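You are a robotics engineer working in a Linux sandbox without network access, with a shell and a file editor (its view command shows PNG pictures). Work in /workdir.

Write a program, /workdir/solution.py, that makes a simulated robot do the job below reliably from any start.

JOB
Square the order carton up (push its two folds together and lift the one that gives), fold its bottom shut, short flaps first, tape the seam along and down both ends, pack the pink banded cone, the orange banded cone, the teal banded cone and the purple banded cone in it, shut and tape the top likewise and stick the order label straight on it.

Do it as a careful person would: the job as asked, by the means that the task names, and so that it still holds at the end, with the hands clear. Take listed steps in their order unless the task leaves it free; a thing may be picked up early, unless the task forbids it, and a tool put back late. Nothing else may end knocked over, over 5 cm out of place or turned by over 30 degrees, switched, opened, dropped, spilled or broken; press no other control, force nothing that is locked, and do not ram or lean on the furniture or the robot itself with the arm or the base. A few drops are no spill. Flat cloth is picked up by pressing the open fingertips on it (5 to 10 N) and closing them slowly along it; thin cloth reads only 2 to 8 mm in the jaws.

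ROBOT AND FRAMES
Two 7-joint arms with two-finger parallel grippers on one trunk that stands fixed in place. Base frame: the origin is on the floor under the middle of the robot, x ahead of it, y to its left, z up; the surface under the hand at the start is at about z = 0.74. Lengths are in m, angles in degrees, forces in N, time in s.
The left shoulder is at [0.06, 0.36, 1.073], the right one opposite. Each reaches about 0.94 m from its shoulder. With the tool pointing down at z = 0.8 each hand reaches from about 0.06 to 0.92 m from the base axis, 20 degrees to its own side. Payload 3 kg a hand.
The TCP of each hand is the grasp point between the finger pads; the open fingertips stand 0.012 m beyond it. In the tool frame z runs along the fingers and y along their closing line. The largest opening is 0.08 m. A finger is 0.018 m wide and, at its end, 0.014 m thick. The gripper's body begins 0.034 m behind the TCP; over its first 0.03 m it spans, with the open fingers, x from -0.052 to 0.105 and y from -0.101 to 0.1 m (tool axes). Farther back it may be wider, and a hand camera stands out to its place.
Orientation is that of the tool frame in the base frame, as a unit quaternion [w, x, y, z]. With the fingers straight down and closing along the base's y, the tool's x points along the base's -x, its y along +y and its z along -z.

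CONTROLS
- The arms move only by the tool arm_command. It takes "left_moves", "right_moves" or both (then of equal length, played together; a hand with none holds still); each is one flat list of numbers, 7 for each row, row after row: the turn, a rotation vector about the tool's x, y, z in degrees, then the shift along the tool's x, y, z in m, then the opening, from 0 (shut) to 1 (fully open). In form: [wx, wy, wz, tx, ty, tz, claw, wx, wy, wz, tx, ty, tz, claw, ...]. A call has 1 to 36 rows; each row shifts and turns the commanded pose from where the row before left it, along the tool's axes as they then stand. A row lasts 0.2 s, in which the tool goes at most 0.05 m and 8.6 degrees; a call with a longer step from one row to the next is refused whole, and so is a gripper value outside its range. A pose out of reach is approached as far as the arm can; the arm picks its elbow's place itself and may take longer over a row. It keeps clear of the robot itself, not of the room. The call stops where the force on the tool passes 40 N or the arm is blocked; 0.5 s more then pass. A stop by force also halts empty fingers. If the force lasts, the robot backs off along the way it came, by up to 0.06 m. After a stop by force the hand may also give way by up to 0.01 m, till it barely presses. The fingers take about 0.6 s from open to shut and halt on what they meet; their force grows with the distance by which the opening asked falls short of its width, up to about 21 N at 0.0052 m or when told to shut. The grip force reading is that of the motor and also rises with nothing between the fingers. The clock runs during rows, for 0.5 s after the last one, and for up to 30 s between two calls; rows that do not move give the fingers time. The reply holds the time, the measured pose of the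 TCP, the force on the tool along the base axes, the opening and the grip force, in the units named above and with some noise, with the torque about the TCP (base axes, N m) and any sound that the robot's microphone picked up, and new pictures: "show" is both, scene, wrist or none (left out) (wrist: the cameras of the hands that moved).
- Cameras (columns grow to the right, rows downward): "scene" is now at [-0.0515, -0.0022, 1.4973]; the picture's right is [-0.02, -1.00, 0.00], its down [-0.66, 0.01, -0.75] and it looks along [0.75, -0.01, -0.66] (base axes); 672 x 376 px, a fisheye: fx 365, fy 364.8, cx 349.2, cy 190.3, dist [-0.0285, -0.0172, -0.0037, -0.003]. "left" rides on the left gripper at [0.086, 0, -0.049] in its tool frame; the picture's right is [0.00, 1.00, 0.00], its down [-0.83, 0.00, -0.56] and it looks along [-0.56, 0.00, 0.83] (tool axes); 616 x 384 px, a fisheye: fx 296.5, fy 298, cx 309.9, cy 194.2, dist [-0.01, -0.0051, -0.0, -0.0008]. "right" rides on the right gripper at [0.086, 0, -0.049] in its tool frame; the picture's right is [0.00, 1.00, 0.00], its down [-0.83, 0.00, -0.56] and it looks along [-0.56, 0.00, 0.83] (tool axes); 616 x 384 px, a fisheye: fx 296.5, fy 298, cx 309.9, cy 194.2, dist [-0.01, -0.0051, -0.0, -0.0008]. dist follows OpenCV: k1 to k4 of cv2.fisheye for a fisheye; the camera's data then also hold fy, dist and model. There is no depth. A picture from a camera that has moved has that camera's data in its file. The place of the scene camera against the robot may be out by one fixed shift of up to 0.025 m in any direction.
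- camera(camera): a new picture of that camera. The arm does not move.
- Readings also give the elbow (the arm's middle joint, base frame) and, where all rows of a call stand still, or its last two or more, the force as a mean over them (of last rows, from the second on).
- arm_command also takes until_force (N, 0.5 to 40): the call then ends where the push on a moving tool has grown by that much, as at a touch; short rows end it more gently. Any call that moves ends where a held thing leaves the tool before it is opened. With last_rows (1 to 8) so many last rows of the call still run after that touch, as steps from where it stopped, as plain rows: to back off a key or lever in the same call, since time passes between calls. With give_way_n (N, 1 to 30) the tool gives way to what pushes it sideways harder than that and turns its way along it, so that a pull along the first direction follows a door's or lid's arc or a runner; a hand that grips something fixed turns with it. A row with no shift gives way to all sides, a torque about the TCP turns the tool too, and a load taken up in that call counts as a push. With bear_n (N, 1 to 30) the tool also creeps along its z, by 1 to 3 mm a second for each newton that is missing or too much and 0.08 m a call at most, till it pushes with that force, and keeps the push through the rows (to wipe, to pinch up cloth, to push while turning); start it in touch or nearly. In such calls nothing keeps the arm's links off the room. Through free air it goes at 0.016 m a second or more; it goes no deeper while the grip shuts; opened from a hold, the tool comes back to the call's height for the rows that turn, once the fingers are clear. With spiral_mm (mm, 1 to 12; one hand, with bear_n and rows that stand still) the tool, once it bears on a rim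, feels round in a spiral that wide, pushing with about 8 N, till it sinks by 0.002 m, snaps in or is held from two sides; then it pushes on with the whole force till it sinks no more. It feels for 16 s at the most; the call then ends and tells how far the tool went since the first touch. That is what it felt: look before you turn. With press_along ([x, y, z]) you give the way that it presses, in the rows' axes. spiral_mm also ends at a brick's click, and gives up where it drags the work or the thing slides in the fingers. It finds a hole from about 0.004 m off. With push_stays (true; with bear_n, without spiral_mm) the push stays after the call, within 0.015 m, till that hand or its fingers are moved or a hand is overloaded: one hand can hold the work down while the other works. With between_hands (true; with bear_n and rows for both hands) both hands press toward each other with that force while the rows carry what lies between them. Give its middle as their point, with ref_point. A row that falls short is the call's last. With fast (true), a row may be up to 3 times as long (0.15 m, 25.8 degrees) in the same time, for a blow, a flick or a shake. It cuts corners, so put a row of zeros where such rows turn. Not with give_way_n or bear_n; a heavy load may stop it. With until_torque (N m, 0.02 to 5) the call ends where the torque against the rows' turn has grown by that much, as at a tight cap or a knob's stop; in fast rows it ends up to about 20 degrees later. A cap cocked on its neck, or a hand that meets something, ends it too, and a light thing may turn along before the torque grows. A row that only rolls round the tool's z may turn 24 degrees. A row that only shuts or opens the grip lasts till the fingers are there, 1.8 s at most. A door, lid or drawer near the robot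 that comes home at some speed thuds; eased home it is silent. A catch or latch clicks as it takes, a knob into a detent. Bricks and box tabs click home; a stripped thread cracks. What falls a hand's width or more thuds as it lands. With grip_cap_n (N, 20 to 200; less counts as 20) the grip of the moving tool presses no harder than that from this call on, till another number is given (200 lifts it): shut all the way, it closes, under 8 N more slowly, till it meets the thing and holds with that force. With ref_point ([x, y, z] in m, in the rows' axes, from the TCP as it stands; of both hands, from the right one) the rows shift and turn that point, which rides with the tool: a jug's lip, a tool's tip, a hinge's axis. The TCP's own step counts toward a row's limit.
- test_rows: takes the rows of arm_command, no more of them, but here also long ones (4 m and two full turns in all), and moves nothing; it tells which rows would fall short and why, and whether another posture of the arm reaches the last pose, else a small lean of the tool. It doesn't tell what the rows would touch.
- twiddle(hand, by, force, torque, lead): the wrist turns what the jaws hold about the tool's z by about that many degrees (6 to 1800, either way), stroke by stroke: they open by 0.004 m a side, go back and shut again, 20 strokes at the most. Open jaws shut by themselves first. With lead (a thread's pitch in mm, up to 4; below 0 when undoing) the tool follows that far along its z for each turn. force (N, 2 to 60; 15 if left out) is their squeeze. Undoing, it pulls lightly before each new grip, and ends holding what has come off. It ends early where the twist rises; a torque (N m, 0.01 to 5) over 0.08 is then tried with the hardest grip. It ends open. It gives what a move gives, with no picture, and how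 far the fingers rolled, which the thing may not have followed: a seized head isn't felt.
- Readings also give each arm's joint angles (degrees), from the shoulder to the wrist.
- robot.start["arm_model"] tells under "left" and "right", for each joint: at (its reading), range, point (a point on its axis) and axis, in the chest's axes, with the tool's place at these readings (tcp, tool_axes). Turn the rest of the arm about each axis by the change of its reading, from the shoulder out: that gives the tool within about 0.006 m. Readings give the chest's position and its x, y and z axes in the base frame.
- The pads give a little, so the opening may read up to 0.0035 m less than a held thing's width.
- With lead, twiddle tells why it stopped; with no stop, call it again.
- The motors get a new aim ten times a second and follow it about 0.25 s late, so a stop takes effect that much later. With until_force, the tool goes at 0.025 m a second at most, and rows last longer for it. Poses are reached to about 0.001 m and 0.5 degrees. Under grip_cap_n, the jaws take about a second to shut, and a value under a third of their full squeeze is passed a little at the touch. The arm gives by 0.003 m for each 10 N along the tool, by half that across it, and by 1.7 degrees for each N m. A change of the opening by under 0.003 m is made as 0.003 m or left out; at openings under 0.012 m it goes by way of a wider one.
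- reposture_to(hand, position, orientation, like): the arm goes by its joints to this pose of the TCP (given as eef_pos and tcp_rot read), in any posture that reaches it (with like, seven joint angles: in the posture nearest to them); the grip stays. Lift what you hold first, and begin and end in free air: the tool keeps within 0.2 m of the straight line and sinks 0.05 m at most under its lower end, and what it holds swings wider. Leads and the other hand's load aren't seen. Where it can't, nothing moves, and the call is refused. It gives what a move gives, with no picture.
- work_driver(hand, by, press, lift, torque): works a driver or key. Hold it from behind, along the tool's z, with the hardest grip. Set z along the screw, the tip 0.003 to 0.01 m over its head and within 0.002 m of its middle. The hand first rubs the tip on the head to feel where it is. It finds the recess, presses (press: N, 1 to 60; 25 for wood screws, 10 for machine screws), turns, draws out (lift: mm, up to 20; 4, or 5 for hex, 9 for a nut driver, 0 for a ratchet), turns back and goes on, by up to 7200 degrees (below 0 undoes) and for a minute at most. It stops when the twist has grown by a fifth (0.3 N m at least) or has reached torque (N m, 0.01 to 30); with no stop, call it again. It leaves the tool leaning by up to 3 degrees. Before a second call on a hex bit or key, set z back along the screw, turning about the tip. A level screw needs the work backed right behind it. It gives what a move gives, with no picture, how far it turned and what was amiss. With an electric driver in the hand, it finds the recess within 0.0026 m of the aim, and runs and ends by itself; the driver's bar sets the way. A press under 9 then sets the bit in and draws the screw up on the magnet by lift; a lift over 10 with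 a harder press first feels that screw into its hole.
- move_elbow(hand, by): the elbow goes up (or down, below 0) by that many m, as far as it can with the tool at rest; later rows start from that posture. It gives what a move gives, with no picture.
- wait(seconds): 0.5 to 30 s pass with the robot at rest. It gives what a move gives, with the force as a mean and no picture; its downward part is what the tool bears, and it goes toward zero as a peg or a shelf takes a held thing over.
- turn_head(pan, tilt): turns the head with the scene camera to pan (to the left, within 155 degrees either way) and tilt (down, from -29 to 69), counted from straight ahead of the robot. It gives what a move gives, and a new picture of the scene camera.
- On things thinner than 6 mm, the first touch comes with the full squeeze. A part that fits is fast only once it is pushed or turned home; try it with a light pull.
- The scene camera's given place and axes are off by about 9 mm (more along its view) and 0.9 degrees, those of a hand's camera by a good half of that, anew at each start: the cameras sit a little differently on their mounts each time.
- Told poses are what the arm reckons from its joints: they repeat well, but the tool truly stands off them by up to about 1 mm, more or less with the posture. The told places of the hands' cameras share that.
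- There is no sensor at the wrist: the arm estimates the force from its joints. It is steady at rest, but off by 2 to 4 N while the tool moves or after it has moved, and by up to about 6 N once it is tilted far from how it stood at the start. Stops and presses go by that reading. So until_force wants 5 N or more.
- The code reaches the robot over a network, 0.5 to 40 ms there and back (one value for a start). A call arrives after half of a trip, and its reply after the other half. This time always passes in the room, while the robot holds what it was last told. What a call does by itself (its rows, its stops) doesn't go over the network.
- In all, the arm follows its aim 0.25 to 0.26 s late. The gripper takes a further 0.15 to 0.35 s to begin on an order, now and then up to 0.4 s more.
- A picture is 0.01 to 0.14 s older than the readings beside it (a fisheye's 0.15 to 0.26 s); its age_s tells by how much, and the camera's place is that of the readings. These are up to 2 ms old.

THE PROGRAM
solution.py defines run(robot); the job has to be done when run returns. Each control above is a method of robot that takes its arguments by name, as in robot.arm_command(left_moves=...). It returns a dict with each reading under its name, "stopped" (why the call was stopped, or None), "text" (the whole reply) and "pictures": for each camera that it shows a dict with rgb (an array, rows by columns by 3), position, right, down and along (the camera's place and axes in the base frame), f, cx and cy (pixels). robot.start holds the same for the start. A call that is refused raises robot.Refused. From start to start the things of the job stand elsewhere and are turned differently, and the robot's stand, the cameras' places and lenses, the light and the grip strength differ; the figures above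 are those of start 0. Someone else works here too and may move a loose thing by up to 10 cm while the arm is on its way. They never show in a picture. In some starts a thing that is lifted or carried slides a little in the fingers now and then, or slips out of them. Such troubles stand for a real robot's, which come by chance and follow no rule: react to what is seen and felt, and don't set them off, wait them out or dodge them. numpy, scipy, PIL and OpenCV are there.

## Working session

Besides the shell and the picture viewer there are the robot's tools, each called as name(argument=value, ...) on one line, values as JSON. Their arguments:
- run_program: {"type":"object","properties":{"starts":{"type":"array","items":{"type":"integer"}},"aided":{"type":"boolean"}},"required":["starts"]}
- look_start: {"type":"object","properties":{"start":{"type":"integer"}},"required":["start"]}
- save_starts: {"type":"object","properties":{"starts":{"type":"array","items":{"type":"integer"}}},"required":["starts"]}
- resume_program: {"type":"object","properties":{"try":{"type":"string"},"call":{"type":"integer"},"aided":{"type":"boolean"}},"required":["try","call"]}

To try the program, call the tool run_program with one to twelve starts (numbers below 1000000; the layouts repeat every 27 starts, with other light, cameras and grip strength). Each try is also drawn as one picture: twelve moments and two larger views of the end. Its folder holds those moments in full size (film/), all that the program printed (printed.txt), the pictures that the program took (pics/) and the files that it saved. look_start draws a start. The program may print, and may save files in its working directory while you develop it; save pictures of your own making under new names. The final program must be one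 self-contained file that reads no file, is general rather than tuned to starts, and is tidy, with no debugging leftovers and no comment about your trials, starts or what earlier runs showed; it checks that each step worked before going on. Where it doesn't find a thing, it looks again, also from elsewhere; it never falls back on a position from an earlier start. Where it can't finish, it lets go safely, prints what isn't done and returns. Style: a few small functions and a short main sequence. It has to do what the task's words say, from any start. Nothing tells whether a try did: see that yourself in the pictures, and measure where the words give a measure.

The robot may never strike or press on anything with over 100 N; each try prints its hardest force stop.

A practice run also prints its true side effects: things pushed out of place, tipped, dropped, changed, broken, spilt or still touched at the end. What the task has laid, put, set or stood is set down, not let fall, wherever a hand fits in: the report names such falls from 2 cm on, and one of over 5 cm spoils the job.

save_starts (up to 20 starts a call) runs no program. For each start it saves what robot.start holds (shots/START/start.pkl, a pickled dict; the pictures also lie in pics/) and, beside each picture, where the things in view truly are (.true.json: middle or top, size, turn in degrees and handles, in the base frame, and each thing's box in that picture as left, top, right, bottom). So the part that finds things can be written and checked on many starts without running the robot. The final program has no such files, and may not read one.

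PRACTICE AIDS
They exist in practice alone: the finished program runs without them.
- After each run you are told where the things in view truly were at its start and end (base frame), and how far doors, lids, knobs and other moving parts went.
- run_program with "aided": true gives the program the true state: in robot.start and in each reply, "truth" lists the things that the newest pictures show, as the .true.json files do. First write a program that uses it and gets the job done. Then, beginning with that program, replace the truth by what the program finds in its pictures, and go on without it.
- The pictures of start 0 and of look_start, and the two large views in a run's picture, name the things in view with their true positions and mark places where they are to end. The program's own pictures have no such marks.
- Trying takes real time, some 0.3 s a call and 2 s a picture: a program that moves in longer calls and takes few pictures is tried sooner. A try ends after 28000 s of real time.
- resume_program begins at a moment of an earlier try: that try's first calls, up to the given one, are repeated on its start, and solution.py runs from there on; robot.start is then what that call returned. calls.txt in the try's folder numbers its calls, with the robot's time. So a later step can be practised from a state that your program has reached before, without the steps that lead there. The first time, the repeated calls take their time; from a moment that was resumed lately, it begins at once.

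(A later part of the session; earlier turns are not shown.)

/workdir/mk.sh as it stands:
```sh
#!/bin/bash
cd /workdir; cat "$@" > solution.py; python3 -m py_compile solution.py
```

```bash
cd /workdir && cat src/g_main.py && diff -r dev/src_120 src | head -120
```

```text
# ---------------------------------------------------------------- the job

def begin_bottom(room):
    """The short flaps keep the carton square while it is taken to where it can be taped."""
    fold_short(room, INVERTED)
    bring(room, sealing(INVERTED), INVERTED, shut=False)


def pack_all(room):
    for colour, place in zip(CONES, PLACES):
        pack(room, colour, place)


def let_go(room):
    """Lays the gun down if it is in the hand, opens both hands and takes them up."""
    bot = room.bot
    bot.pinning = None
    put_gun(room)
    bot.shift(dict.fromkeys(SIDE, 0 * Z), claw=0.6)
    bot.clear()


STEPS = (("find the things", Room.find_all),
         ("stand the cones aside", clear_bench),
         ("open the carton out", open_out),
         ("stand it up", stand_up),
         ("square it", square_up),
         ("fold the short bottom flaps", begin_bottom),
         ("shut and tape the bottom", lambda room: seal(room, INVERTED)),
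         ("turn the carton over", turn_over),
         ("open its top wide", splay),
         ("pack the cones", pack_all),
         ("shut and tape the top", lambda room: seal(room, UPRIGHT)),
         ("stick the label on", stick_label))


def run(robot):
    room = Room(Bot(robot))
    for number, (_, step) in enumerate(STEPS):
        try:
            step(room)
        except (Failed, robot.Refused) as trouble:
            print("Stopped: %s. Not done: %s." % (trouble, ", ".join(name for name, _ in STEPS[number:])))
            break
    let_go(room)
diff -r dev/src_120/f_seal.py src/f_seal.py
271a272,286
> def reseat(room, colour, pose):
>     """Takes up a cone that has slipped into the carton and sets it down at the pose; one that lies is out of the hand's reach."""
>     bot, spot = room.bot, room.spots["carton"]
>     for _ in range(3):
>         fit = locate(room.overhead(spot, 0.45), cone_shape(colour), spot, (0.09, 0.09, 0))
>         s, t, _ = spot.local(fit.spot.at())
>         if clear_fit(fit) and abs(s) < 0.04 and abs(t) < 0.056:
>             hold = spot.pose(packing_poses(s, t)[1])
>             bot.fly({"right": [raised(hold, 0.21), hold]}, claw=0.8)
>             with suppress(Failed):
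>                 lift_cone(bot, hold)
>                 return put_cone(bot, pose, 0.115)
>     print("The %s cone slipped into the carton and could not be set down anew." % colour)
> 
> 
276c291
<         spot = room.spots["carton"]
---
>         spot, slipped = room.spots["carton"], True
279a295
>             slipped = False
281a298,299
>             if slipped:
>                 reseat(room, colour, spot.pose(pose))
```

resume_program(try="118_start4055", call=373, aided=true)

```text
start 4055: the program ran to its end; ended at 1218 s after 357 calls; force stops 0; side effects: order cone was dropped, not set down; order cone was dropped, not set down; order cone was dropped, not set down; pink banded cone was let fall 11 cm into its place; orange banded cone was let fall 6 cm into its place; teal banded cone was let fall 14 cm into its place; picture: runs/124_start4055/film.png
truly, at the start (base frame, m): pink banded cone middle [0.436, -0.171, 0.787], turned -152.0 degrees; order carton inside top [0.605, 0.129, 0.818], turned -115.0 degrees; orange banded cone middle [0.512, -0.219, 0.787], turned -71.0 degrees; teal banded cone middle [0.622, -0.351, 0.787], turned -22.0 degrees; purple banded cone middle [0.731, -0.286, 0.787], turned 11.0 degrees; order label middle [0.737, -0.144, 0.815], turned -112.0 degrees; order carton left wall middle [0.667, 0.133, 0.748], turned to 2.0 degrees (shut 90.0, open 0.0); order carton left bottom flap middle [0.581, 0.173, 0.748], turned to 0.0 degrees (shut 90.0, open 0.0); order carton left top flap middle [0.753, 0.092, 0.748], turned to 0.0 degrees (shut 90.0, open 0.0); order carton front bottom flap middle [0.565, 0.148, 0.742], turned to 0.0 degrees (shut 90.0, open 0.0); order carton front top flap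 middle [0.744, 0.064, 0.742], turned to 0.0 degrees (shut 90.0, open 0.0); order carton back wall middle [0.591, -0.03, 0.751], turned to 178.0 degrees (shut 90.0, open 0.0); order carton back bottom flap middle [0.501, 0.012, 0.751], turned to 0.0 degrees (shut 90.0, open 0.0); order carton right wall middle [0.578, -0.057, 0.744], turned to 2.0 degrees (shut 90.0, open 0.0); order carton right top flap middle [0.664, -0.098, 0.744], turned to -0.0 degrees (shut 90.0, open 0.0); order carton back top flap middle [0.68, -0.072, 0.751], turned to 0.0 degrees (shut 90.0, open 0.0)
truly, at the end (base frame, m): order carton middle [0.51, 0.09, 0.802], turned 15.0 degrees; pink banded cone middle [0.533, 0.067, 0.793], turned -149.0 degrees; orange banded cone middle [0.508, 0.03, 0.793], turned -76.0 degrees; teal banded cone middle [0.549, 0.007, 0.793], turned -17.0 degrees; purple banded cone middle [0.526, -0.035, 0.793], turned -86.0 degrees; order label middle [0.737, -0.144, 0.815], turned -112.0 degrees; order carton front top flap middle [0.503, 0.117, 0.888], turned to -48.4 degrees (shut 90.0, open 0.0); order carton back top flap middle [0.552, -0.088, 0.889], turned to -48.6 degrees (shut 90.0, open 0.0); order carton right top flap middle [0.646, 0.046, 0.894], turned to -24.1 degrees (shut 90.0, open 0.0); order carton left top flap middle [0.409, -0.017, 0.894], turned to -24.0 degrees (shut 90.0, open 0.0); order carton back wall middle [0.544, -0.06, 0.803], turned to 87.6 degrees (shut 90.0, open 0.0); red tape gun middle [0.589, 0.386, 0.769], turned 1.0 degrees
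truly, parts that move: order carton left wall turns from 90 (shut) to 0 (open) degrees: 2 at the start, 2 to 135 on the way, 92.4 at the end; order carton left bottom flap turns from 90 (shut) to 0 (open) degrees: 0 at the start, 0 to 98.2 on the way, 89.7 at the end; order carton left top flap turns from 90 (shut) to 0 (open) degrees: 0 at the start, -24.1 to 0 on the way, -24 at the end; order carton front bottom flap turns from 90 (shut) to 0 (open) degrees: 0 at the start, -1.4 to 90.3 on the way, 90 at the end; order carton front top flap turns from 90 (shut) to 0 (open) degrees: 0 at the start, -48.7 to 3.2 on the way, -48.4 at the end; order carton back wall turns from 90 (shut) to 0 (open) degrees: 178 at the start, 45 to 178 on the way, 87.6 at the end; order carton back bottom flap turns from 90 (shut) to 0 (open) degrees: 0 at the start, -14.5 to 90.3 on the way, 89.9 at the end; order carton right wall turns from 90 (shut) to 0 (open) degrees: 2 at the start, 2 to 135 on the way, 92.4 at the end
```

```bash
cd /workdir && cat runs/124_start4055/printed.txt; grep -nE "DROPPED|fit|AGAIN|lift_cone|put_cone" runs/124_start4055/log.txt | cut -c1-200 | head -80; cat src/e_steps.py | sed -n 1,220p
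```

```text
3:  fit pick_cone/approach [48] pink 515,-600,0.0 a0 c0.81 s0.67 guess 516,-600,0.0
4:[380 649] pick_cone/lift_cone | r 515,-600,827 e0,0,1 a0 F0,2,0 o68 
5:[381 650] pick_cone/lift_cone | r 515,-600,827 e0,0,1 a0 F0,2,-1 o32 
6:[382 651] pick_cone/lift_cone | r 515,-600,942 e0,0,1 a0 F0,1,-1 o32 
7:[383 656] pack/put_cone | r 509,18,1043 e-1,-1,0 a0 F0,1,-1 o31 
8:[384 657] pack/put_cone | r 509,18,954 e-1,-1,0 a0 F-1,1,-1 o31 
9:[385 659] pack/put_cone | r 509,18,954 e-1,0,0 a0 F-1,1,0 o56  heard: thud
10:DROPPED pink
14:  fit pack/reseat [51, 52] pink 509,19,8.6 a0 c0.83 s0.81 guess 507,-30,8.6
15:[406 698] reseat/lift_cone | r 500,18,834 e1,0,1 a0 F0,1,1 o64 
16:[407 700] reseat/lift_cone | r 499,18,834 e0,0,0 a0 F0,1,2 o32 
17:[408 701] reseat/lift_cone | r 499,17,948 e0,0,-1 a0 F-1,1,-1 o32 
18:[409 702] put_cone/put_cone | r 510,18,949 e0,0,0 a0 F-2,0,0 o32 
19:[410 703] put_cone/put_cone | r 510,18,881 e0,0,0 a0 F0,2,0 o32 
20:[411 705] put_cone/put_cone | r 510,19,834 e0,0,2 a0 F0,1,1 o32 STOP stopped in row 2 (right hand): the force on the tool changed by as muc
21:[412 706] put_cone/put_cone | r 510,19,834 e0,0,0 a0 F0,1,1 o48 
22:[413 708] put_cone/put_cone | r 510,19,834 e0,0,0 a1 F0,1,0 o64 
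23:[414 709] put_cone/put_cone | r 510,19,949 e0,0,0 a0 F0,0,-1 o64 
26:  fit pick_cone/approach [53] orange 445,-680,0.0 a0 c0.58 s0.68 guess 446,-680,0.0
27:[421 722] pick_cone/lift_cone | r 445,-680,826 e0,0,0 a0 F0,1,0 o68 
28:[422 723] pick_cone/lift_cone | r 445,-680,826 e0,0,0 a0 F1,1,0 o33 
29:[423 724] pick_cone/lift_cone | r 445,-680,941 e0,0,0 a0 F-1,0,-1 o33 
30:[424 728] pack/put_cone | r 495,-15,1043 e-1,1,0 a0 F1,1,-1 o33 
31:[425 730] pack/put_cone | r 495,-15,903 e0,1,0 a0 F0,-1,0 o33 
32:[426 731] pack/put_cone | r 495,-15,903 e0,1,0 a0 F0,-1,1 o56 
33:DROPPED orange
37:  fit pack/reseat [56, 57] orange 497,-15,8.6 a0 c0.79 s0.79 guess 507,-30,8.6
38:[447 774] reseat/lift_cone | r 507,-14,833 e0,0,0 a0 F1,1,0 o64 
39:[448 776] reseat/lift_cone | r 507,-14,834 e0,0,0 a0 F-1,1,3 o33 
40:[449 777] reseat/lift_cone | r 507,-14,941 e-1,0,-7 a0 F2,-1,-1 o0 STOP stopped in row 3 (right hand): the held thing left the tool; the comma
41:[450 778] reseat/lift_cone | r 507,-14,941 e0,0,0 a0 F1,-1,0 o64 
44:  fit pack/reseat [58, 59] orange 498,-23,8.6 a0 c0.82 s0.79 guess 507,-30,8.6
45:[462 810] reseat/lift_cone | r 508,-22,834 e0,0,0 a0 F0,0,2 o64 
46:[463 811] reseat/lift_cone | r 508,-22,834 e0,0,0 a0 F0,0,1 o32 
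47:[464 812] reseat/lift_cone | r 508,-22,947 e-1,-1,-1 a0 F0,1,0 o32 
48:[465 813] put_cone/put_cone | r 496,-16,948 e0,0,0 a0 F1,0,-1 o32 
49:[466 814] put_cone/put_cone | r 495,-16,880 e0,0,0 a0 F0,2,0 o32 
50:[467 817] put_cone/put_cone | r 496,-16,834 e0,0,1 a0 F0,1,1 o32 STOP stopped in row 2 (right hand): the force on the tool changed by as muc
51:[468 818] put_cone/put_cone | r 496,-16,834 e0,0,0 a0 F0,0,1 o48 
52:[469 819] put_cone/put_cone | r 496,-16,834 e0,0,0 a0 F0,0,1 o64 
53:[470 820] put_cone/put_cone | r 495,-16,949 e-1,0,0 a0 F-1,0,-1 o64 
56:  fit pick_cone/approach [60] teal 626,-600,0.0 a0 c0.83 s0.72 guess 626,-600,0.0
57:[477 833] pick_cone/lift_cone | r 626,-600,826 e0,0,0 a0 F0,0,0 o68 
58:[478 834] pick_cone/lift_cone | r 626,-600,826 e0,1,0 a0 F-1,0,0 o33 
59:[479 835] pick_cone/lift_cone | r 625,-600,941 e0,0,0 a0 F0,1,-2 o33 
60:[480 839] pack/put_cone | r 520,-45,1043 e1,0,0 a0 F-1,0,-1 o33 
61:[481 840] pack/put_cone | r 520,-44,983 e1,1,-1 a0 F-1,1,0 o33 
62:[482 841] pack/put_cone | r 520,-45,983 e1,0,0 a0 F0,1,1 o56  heard: thud
63:DROPPED teal
67:  fit pack/reseat [63, 64] teal 518,-46,8.6 a0 c0.81 s0.80 guess 507,-30,8.6
68:[503 883] reseat/lift_cone | r 508,-48,834 e0,-1,0 a0 F-1,1,0 o64 
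69:[504 885] reseat/lift_cone | r 508,-48,834 e0,-1,1 a0 F-1,1,1 o33 
70:[505 886] reseat/lift_cone | r 508,-48,948 e0,-1,0 a0 F-1,1,-1 o33 
71:[506 887] put_cone/put_cone | r 519,-45,948 e0,0,0 a0 F0,2,-2 o33 
72:[507 888] put_cone/put_cone | r 519,-45,880 e0,0,0 a0 F0,0,0 o33 
73:[508 891] put_cone/put_cone | r 519,-45,834 e0,0,2 a0 F-1,1,0 o33 STOP stopped in row 2 (right hand): the force on the tool changed by as muc
74:[509 892] put_cone/put_cone | r 519,-45,834 e0,0,0 a0 F-1,0,0 o48 
75:[510 893] put_cone/put_cone | r 519,-45,834 e0,0,0 a0 F-1,0,0 o64 
76:[511 894] put_cone/put_cone | r 520,-45,949 e1,0,0 a0 F0,0,-1 o64 
79:  fit pick_cone/approach [65] purple 555,-700,0.0 a0 c0.78 s0.74 guess 556,-700,0.0
80:[518 906] pick_cone/lift_cone | r 554,-700,826 e0,0,0 a0 F-1,2,0 o68 
81:[519 907] pick_cone/lift_cone | r 554,-700,826 e0,0,0 a0 F-1,2,0 o33 
82:[520 908] pick_cone/lift_cone | r 554,-700,940 e-1,0,-1 a0 F0,0,-2 o33 
83:[521 911] pack/put_cone | r 517,-241,1043 e12,-162,0 a2 F0,1,1 o11 !q9,-6,12,129,-20,68,-69 STOP stopped in row 14 (right hand): the held thing left the tool; the comm heard: thud
84:[522 913] pack/put_cone | r 505,-78,923 e0,1,0 a0 F1,0,0 o0 
85:[523 914] pack/put_cone | r 505,-79,923 e0,1,0 a0 F0,0,0 o56 
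86:DROPPED purple
89:  fit bring/look [74, 75] card 509,-30,8.2 a-49 c1.00 s0.58 guess 507,-30,8.6 true 507,-30,9.2 btf=-48 bw=88 ftf=-48 ltf=-24 lw=92 rtf=-24 rw=92
100:  fit bring/look [76, 77] card 519,46,8.3 a-49 c1.00 s0.59 guess 517,46,8.6 true 517,46,9.2 btf=-49 bw=88 ftf=-48 ltf=-24 lw=92 rtf=-24 rw=92
103:  fit regain_cone/recover_cone [84, 85] purple white 446,-287,177.0 a0 c0.97 s0.70 guess 470,-290,0.0
105:[608 1031] move_fallen/lift_cone | r 424,-286,758 e0,0,0 a0 F-1,0,1 o68 
106:[609 1032] move_fallen/lift_cone | r 424,-286,758 e0,0,0 a0 F-1,0,1 o36 
107:[610 1033] move_fallen/lift_cone | r 424,-287,873 e0,-1,0 a0 F0,2,-1 o36 
108:[614 1041] put_cone/put_cone | r 516,-590,950 e0,0,0 a0 F-2,2,1 o36 
109:[615 1042] put_cone/put_cone | r 516,-590,857 e0,0,0 a0 F-3,3,2 o36 
110:[616 1045] put_cone/put_cone | r 516,-591,809 e0,-1,0 a0 F-2,2,1 o36 
111:[617 1046] put_cone/put_cone | r 516,-590,808 e0,0,0 a0 F-2,2,1 o48 
112:[618 1047] put_cone/put_cone | r 516,-590,808 e0,0,0 a0 F-2,2,1 o64 
113:[619 1048] put_cone/put_cone | r 515,-590,949 e0,0,0 a0 F-2,2,0 o64 
116:  fit pick_cone/approach [86] purple 518,-588,0.0 a0 c0.79 s0.68 guess 516,-590,0.0


# ---------------------------------------------------------------- the steps

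BENCH = Spot(0.56, 0.06, 10)     # where both arms work best on the carton, if there is room
ASIDE = -0.59                    # the right wrist stays to the left of this while it does


def must(condition, what):
    if not condition:
        raise Failed(what)


def attempts(what, count=3):
    """Tries to be left by a return or break once the step has worked."""
    yield from range(count)
    raise Failed(what)


def pick_cone(room, colour, height, choices, goal):
    """Takes a cone by its yarn, with the choice of the tool's axes that suits best, and lifts it."""
    bot, start = room.bot, room.spots[colour]
    axes = min(choices, key=lambda axes: room.tightness((start.at(z=height), axes), colour))
    bot.fly({"right": [(start.at(z=0.19), axes), (start.at(z=height), axes), (goal.at(z=0.2), axes)]}, claw=0.85)
    spot = room.approach(colour, cone_shape(colour), "right", lambda spot: (spot.at(z=0.14), axes))
    if not spot.near(start, 0.03, 180):
        return pick_cone(room, colour, height, choices, goal)
    lift_cone(bot, (spot.at(z=height), axes))
    return axes


def lift_cone(bot, pose):
    """Lowers the open jaws to the pose, or onto the flat carton if the cone lies on that, and lifts the cone."""
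    claw = bot.claw["right"]
    if not bot.move({"right": pose}, until_force=7):
        bot.shift({"right": Z * 0.003})
    if not (bot.pose("right")[0][2] < pose[0][2] + 0.015 and 0.025 < bot.grip("right", 0) < 0.045
            and bot.shift({"right": Z * 0.115}) and bot.opening("right") > 0.025):
        bot.grip("right", claw)
        raise Failed("the cone could not be taken")


def put_cone(bot, pose, height, back=None):
    """Carries the held cone at that height over its place, lowers it there and lets it settle between the open jaws.

    If the hand doesn't get there, it goes to the pose back instead."""
    over = raised(pose, height)
    up = raised(bot.aim["right"], over[0][2] - bot.aim["right"][0][2])
    bot.move({"right": [up, over]})
    must(bot.opening("right") > 0.025, "the cone was lost on the way")
    free = bot.move({"right": raised(pose, 0.047)})
    for force in (6, 11):
        if free and bot.pose("right")[0][2] > pose[0][2] + 0.012:
            bot.move({"right": raised(pose, -0.001)}, until_force=force)
    astray = back and np.linalg.norm(bot.pose("right")[0] - pose[0]) > 0.045
    if astray:
        put_cone(bot, back, height)
    must(not astray, "the cone could not be set down there")
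    held = bot.opening("right") > 0.025
    bot.grip("right", 0.6)
    bot.grip("right", 0.8)
    bot.shift({"right": Z * height})
    must(held, "the cone was lost on the way")


def free_places(room, leftmost=ASIDE):
    """Bare places toward the table's right end, apart from each other."""
    grid, places = level_grid(TABLE, 0.01, (room.spots["edge"].x, 0.85), (-0.88, -0.2)), []
    bare = np.nan_to_num([picture.sample(grid, "wood") for picture in room.pictures]).max(0)
    free = (ndimage.distance_transform_edt(np.pad(blur(bare, 1) > 0.5, 1))[1:-1, 1:-1] > 5) & (grid[..., 1] < leftmost)
    for point in sorted(grid[free], key=lambda point: np.linalg.norm((point[:2] - (0.52, ASIDE)) * (1, 1.5))):
        others = places + [room.spots[colour] for colour in CONES if colour in room.spots]
        if not any(other.near(Spot(*point[:2]), 0.105, 180) for other in others):
            places.append(Spot(*point[:2]))
    return places


def move_fallen(room, colour, lying, way):
    """Takes a lying cone from above in that way and puts it down on a free place."""
    bot, ends = room.bot, [place.shifted(turn=turn) for place in free_places(room, -0.33)[:10] for turn in (75, 55, 95, 120)]
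    must(ends, "there is no free place")
    end = min(ends, key=lambda end: 5 * abs(end.y - ASIDE) + sum(room.tightness(end.shifted(s).pose(way.last), colour)
                                                                 for s in (-0.03, 0, 0.03)))
    bot.fly(lying.paths({"right": [raised(way.hold, 0.2), way.hold]}), claw=way.claw)
    bot.move({"right": lying.pose(raised(way.hold, 0.09))})
    lift_cone(bot, lying.pose(way.hold))
    bot.fly(end.paths({"right": [raised(way.last, 0.2), way.last]}))
    put_cone(bot, end.pose(way.last), 0.14, back=lying.pose(way.hold))
    room.spots[colour] = end._replace(yaw=0)


def recover_cone(room, colour):
    """Finds a cone that was lost and, if it lies on its side, stands it up on a free place.

    Where there is no room for that grasp, it is first laid in the open with another."""
    ways = fallen_ways()
    for _ in attempts("the %s cone could not be stood up again" % colour, 7):
        spot = room.spots[colour] = room.search_cone(colour)
        lying, _, cover, _ = locate(room.overhead(spot, 0.38), fallen_shape(colour), spot, (0.08, 0.08, 180))
        if cover < 0.75:
            return
        way = ways.pop(np.argmin([room.tightness(lying.pose(way.hold), colour, way.claw) - 0.4 * way.stands for way in ways]))
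        with suppress(Failed):
            move_fallen(room, colour, lying, way)
            if way.stands:
                return


def clear_bench(room):
    """Stands the cones aside, out of the way of the work on the carton."""
    choices = [rot(Z, turn) @ frame(-Z, -X) for turn in (0, 30, -30, 60, -60, 90, -90)]
    choices += [rot(Z, turn) @ slanted(X, 62, -X) for turn in (25, 0, 50)] + [slanted(-X, 68, -X)]
    places, colours = free_places(room), [name for name, spot in room.spots.items() if name in CONES and spot.y > ASIDE]
    must(len(places) >= len(colours), "there is no room to stand the cones aside")
    for colour, place in zip(sorted(colours, key=lambda colour: room.spots[colour].x + room.spots[colour].y), places):
        for _ in attempts("the %s cone could not be stood aside" % colour, 5):
            with suppress(Failed):
                axes = pick_cone(room, colour, 0.075, choices, place)
                put_cone(room.bot, (place.at(z=0.075), axes), 0.12, back=(room.spots[colour].at(z=0.075), axes))
                room.spots[colour] = place
                break
            recover_cone(room, colour)


def slide_flat(room):
    """Slides the flat carton, under both hands' fingertips, to where its folds can be reached."""
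    bot = room.bot
    for attempt in attempts("the flat carton could not be slid into the open", 6):
        spot = room.look("carton", SEARCH["carton"][0]).spot
        goal, cost = room.plan(OPENING, spot)
        if cost(spot) < cost(goal) + 0.15 + 0.05 * attempt ** 2:
            return
        way = room.route(np.vstack([FLAT, lattice([-0.05], (-0.15, 0.15), -0.05)]), spot, goal)
        bot.fly(joined(spot.paths(drag_paths(0.1)), goal.paths(drag_paths(0))), claw=0)
        if bot.move(spot.paths(drag_paths(0)), step=0.03) and all(bot.press({hand: -Z}, 8, 2500, 0.02) for hand in SIDE):
            pressed = {hand: [(spot.local(bot.aim[hand][0]), path[0][1])] for hand, path in drag_paths(0).items()}
            bot.move(joined(*[place.paths(pressed) for place in way]), step=0.012, turn=3)
            room.spots["carton"] = goal


def open_out(room):
    """Pushes the flat carton's folds together and lifts the right one, easing the push as the carton opens."""
    bot, angle = room.bot, 2
    for attempt in attempts("the carton would not open", 5):
        if angle < 8:
            slide_flat(room)
        spot = room.spots["carton"]
        ready, touch = spot.paths(fold_paths(angle, 0.01)), spot.paths(fold_paths(angle, 0))
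        bot.fly(joined(above(ready, 0.12), ready, spot.paths(fold_paths(85, 0))), claw=1)
        bot.move(above(ready, 0.008), step=0.03)
        if bot.move(ready, step=0.001) and bot.move(touch, step=0.004) and \
                bot.press({"left": -spot.t, "right": spot.t}, np.interp(angle, (4, 15), (28 + 2 * attempt, 12)), 2900, 0.03):
            pressed = (bot.aim["right"][0] - touch["right"][0][0]) @ spot.t
            arc = [spot.paths(fold_paths(a, np.interp(a - angle, (6, 23), (-pressed, -0.007))))
                   for a in angle + (86 - angle) * np.linspace(0, 1, 25) ** 1.5]
            if bot.move(joined(*arc[:9]), step=0.002) and bot.move(joined(*arc[9:]), step=0.005):
                bot.move({"right": spot.paths(fold_paths(55, 0.012))["right"]}, step=0.008)
        bot.shift({hand: (spot.t * side + Z) * 0.02 for hand, side in SIDE.items()}, step=0.006)
        angle = room.look("carton", lying_shape, (2, 60)).angle
        if angle > 19:
            return


def swing_up(room, goal):
    """Takes the opened carton by a bottom flap and stands it at the goal; False if it wasn't held all the way."""
    bot, spot, angle = room.bot, room.spots["carton"], room.angle
    hand = "right" if spot.yaw < 40 * spot.y else "left"
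    path = [spot.pose(pose) for pose in pinch_path(angle, SIDE[hand])]
    swing = [spot.pose(pose) for pose in stand_path(angle, SIDE[hand])]
    hanging = spot.shifted(-0.04 + 0.076 * sin(angle), 0.076 - 0.076 * cos(angle), 90)
    hold = hanging.local(swing[-1][0]) - Z * 0.015, rot(Z, -hanging.yaw) @ swing[-1][1]
    way = room.route(footprint(corners(angle, 0)), hanging, goal)
    bot.fly({hand: path + swing[::3] + [place.pose(hold) for place in way[::3]]}, claw=0.6)
    if not (bot.move({hand: path}, until_force=10) and 0.0015 < bot.grip(hand, 0) < 0.016):
        bot.move({hand: path[::-1]}, claw=0.6)
        return False
    bot.move({hand: swing}, step=0.03)
    if bot.opening(hand) > 0.0015:
        bot.move({hand: [place.pose(raised(hold, 0.025)) for place in way]}, step=0.03, turn=5)
    held = bot.opening(hand) > 0.0015
    if held:
        bot.move({hand: goal.pose(raised(hold, -0.002))}, until_force=6)
    bot.grip(hand, 0.5)
    bot.shift({hand: Z * 0.06})
    return held


def stand_up(room):
    """Stands the opened carton bottom up where it is to be squared."""
    wish = room.plan(sealing(INVERTED), BENCH)[0]
    place = room.plan(squaring(), Spot(wish.x, wish.y, -25))[0]
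    for _ in attempts("the opened carton could not be stood up"):
        goal = place.shifted(turn=SQUARING_TURN + 90 - diagonal(room.angle)[1])
        if not swing_up(room, goal):
            with suppress(Failed):
                room.look("carton", lying_shape, (10, 60), reach=0.2)
                continue
        room.spots["carton"] = goal
        return


def square_up(room):
    """Presses the standing carton's first folds together, past square, till it stays square by itself."""
    bot = room.bot
    for _ in attempts("the carton would not stay square", 5):
        spot, angle = room.look("carton", tube_shape(INVERTED), (20, 120))[:2]
        if angle > 83:
            return
        start = spot.shifted(turn=diagonal(angle)[1] - 90)
        end = room.plan(squaring(), Spot(start.x, start.y, -25))[0]
        ready = pair(raised(corner_pose(angle, 0.04), 0.14), corner_pose(angle, 0.04))
        bot.fly(joined(start.paths(ready), end.paths(pair(corner_pose(125)))), claw=0)
        bot.move(start.paths(ready))
        bot.move(start.paths(pair(corner_pose(angle, 0.005))), step=0.015)
        bot.move(start.paths(pair(corner_pose(70))), step=0.005)
        bot.move(start.paths(pair(corner_pose(120))), step=0.008)
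        bot.move(joined(*[place.paths(pair(corner_pose(120))) for place in between(start, end, 4)]), step=0.02, turn=4)
        bot.move(end.paths(pair(corner_pose(130))), step=0.005)
        bot.press({"left": -end.t, "right": end.t}, 10, 2900, 0.025)
        bot.move(end.paths(pair(corner_pose(80, 0.01), corner_pose(80, 0.04))), step=0.01)
```

View /workdir/runs/124_start4055/film.png

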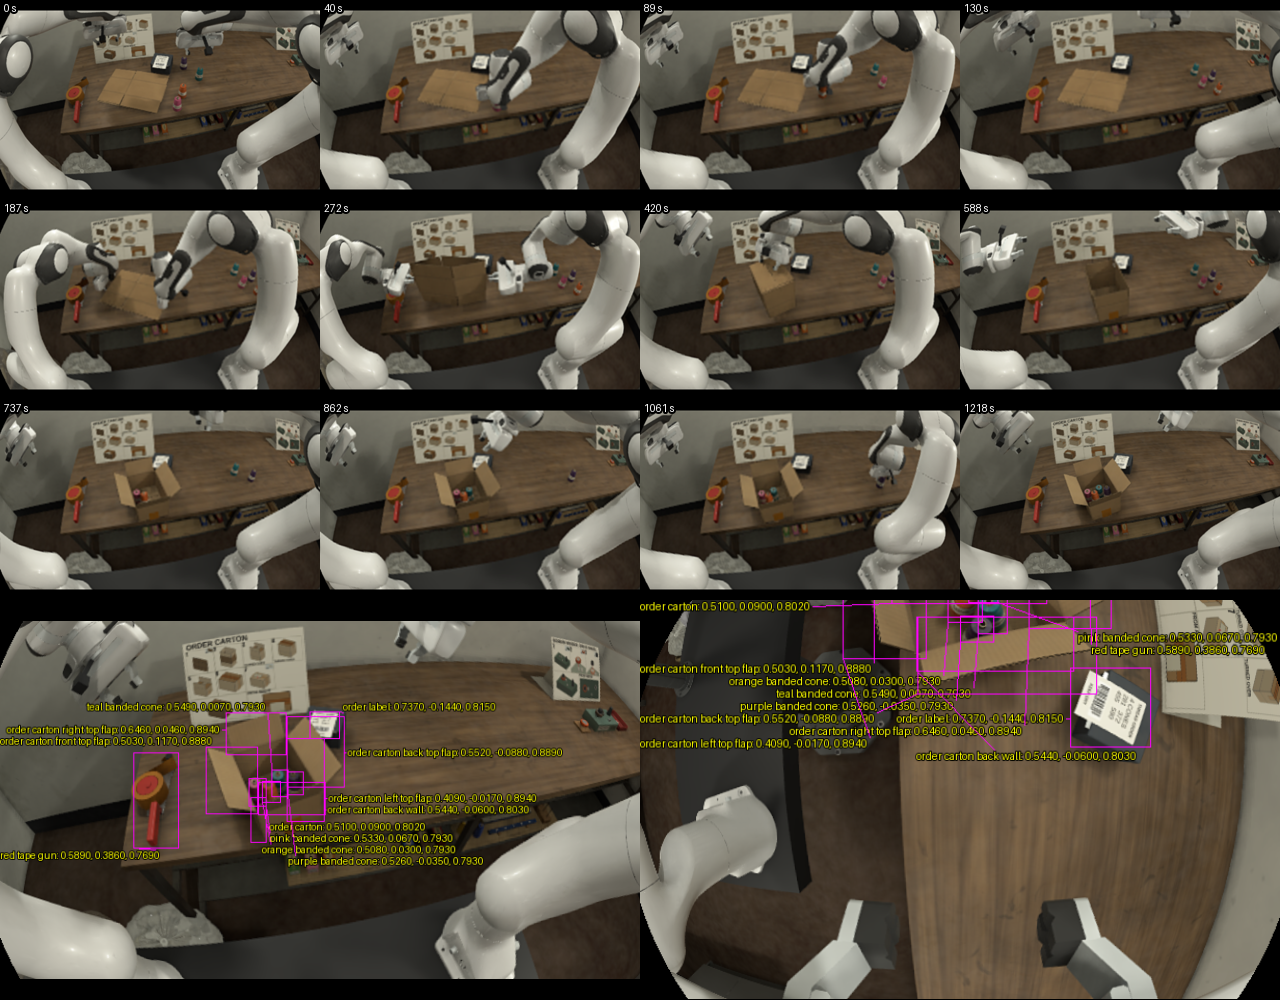

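```bash
cd /workdir && ./mk.sh src/[a-z]_*.py && wc -l solution.py && grep -nE "log\(|dev_run|truth|open\(|TODO|debug|trial|pickle" solution.py; awk 'length>130' solution.py | wc -l; rm -rf dev/src_125 && cp -r src dev/src_125; free -m; df -h /workdir | tail -1
```

```text
1692 solution.py
317:        self.colour = (np.log(np.asarray(data["rgb"], np.float32)[:FINGER_ROW] + 4) - white).astype(np.float32)
0
               total        used        free      shared  buff/cache   available
Mem:            3984         413        3508          13         331        3571
Swap:              0           0           0
/dev/vda        252G   16G   66G  20% /
```

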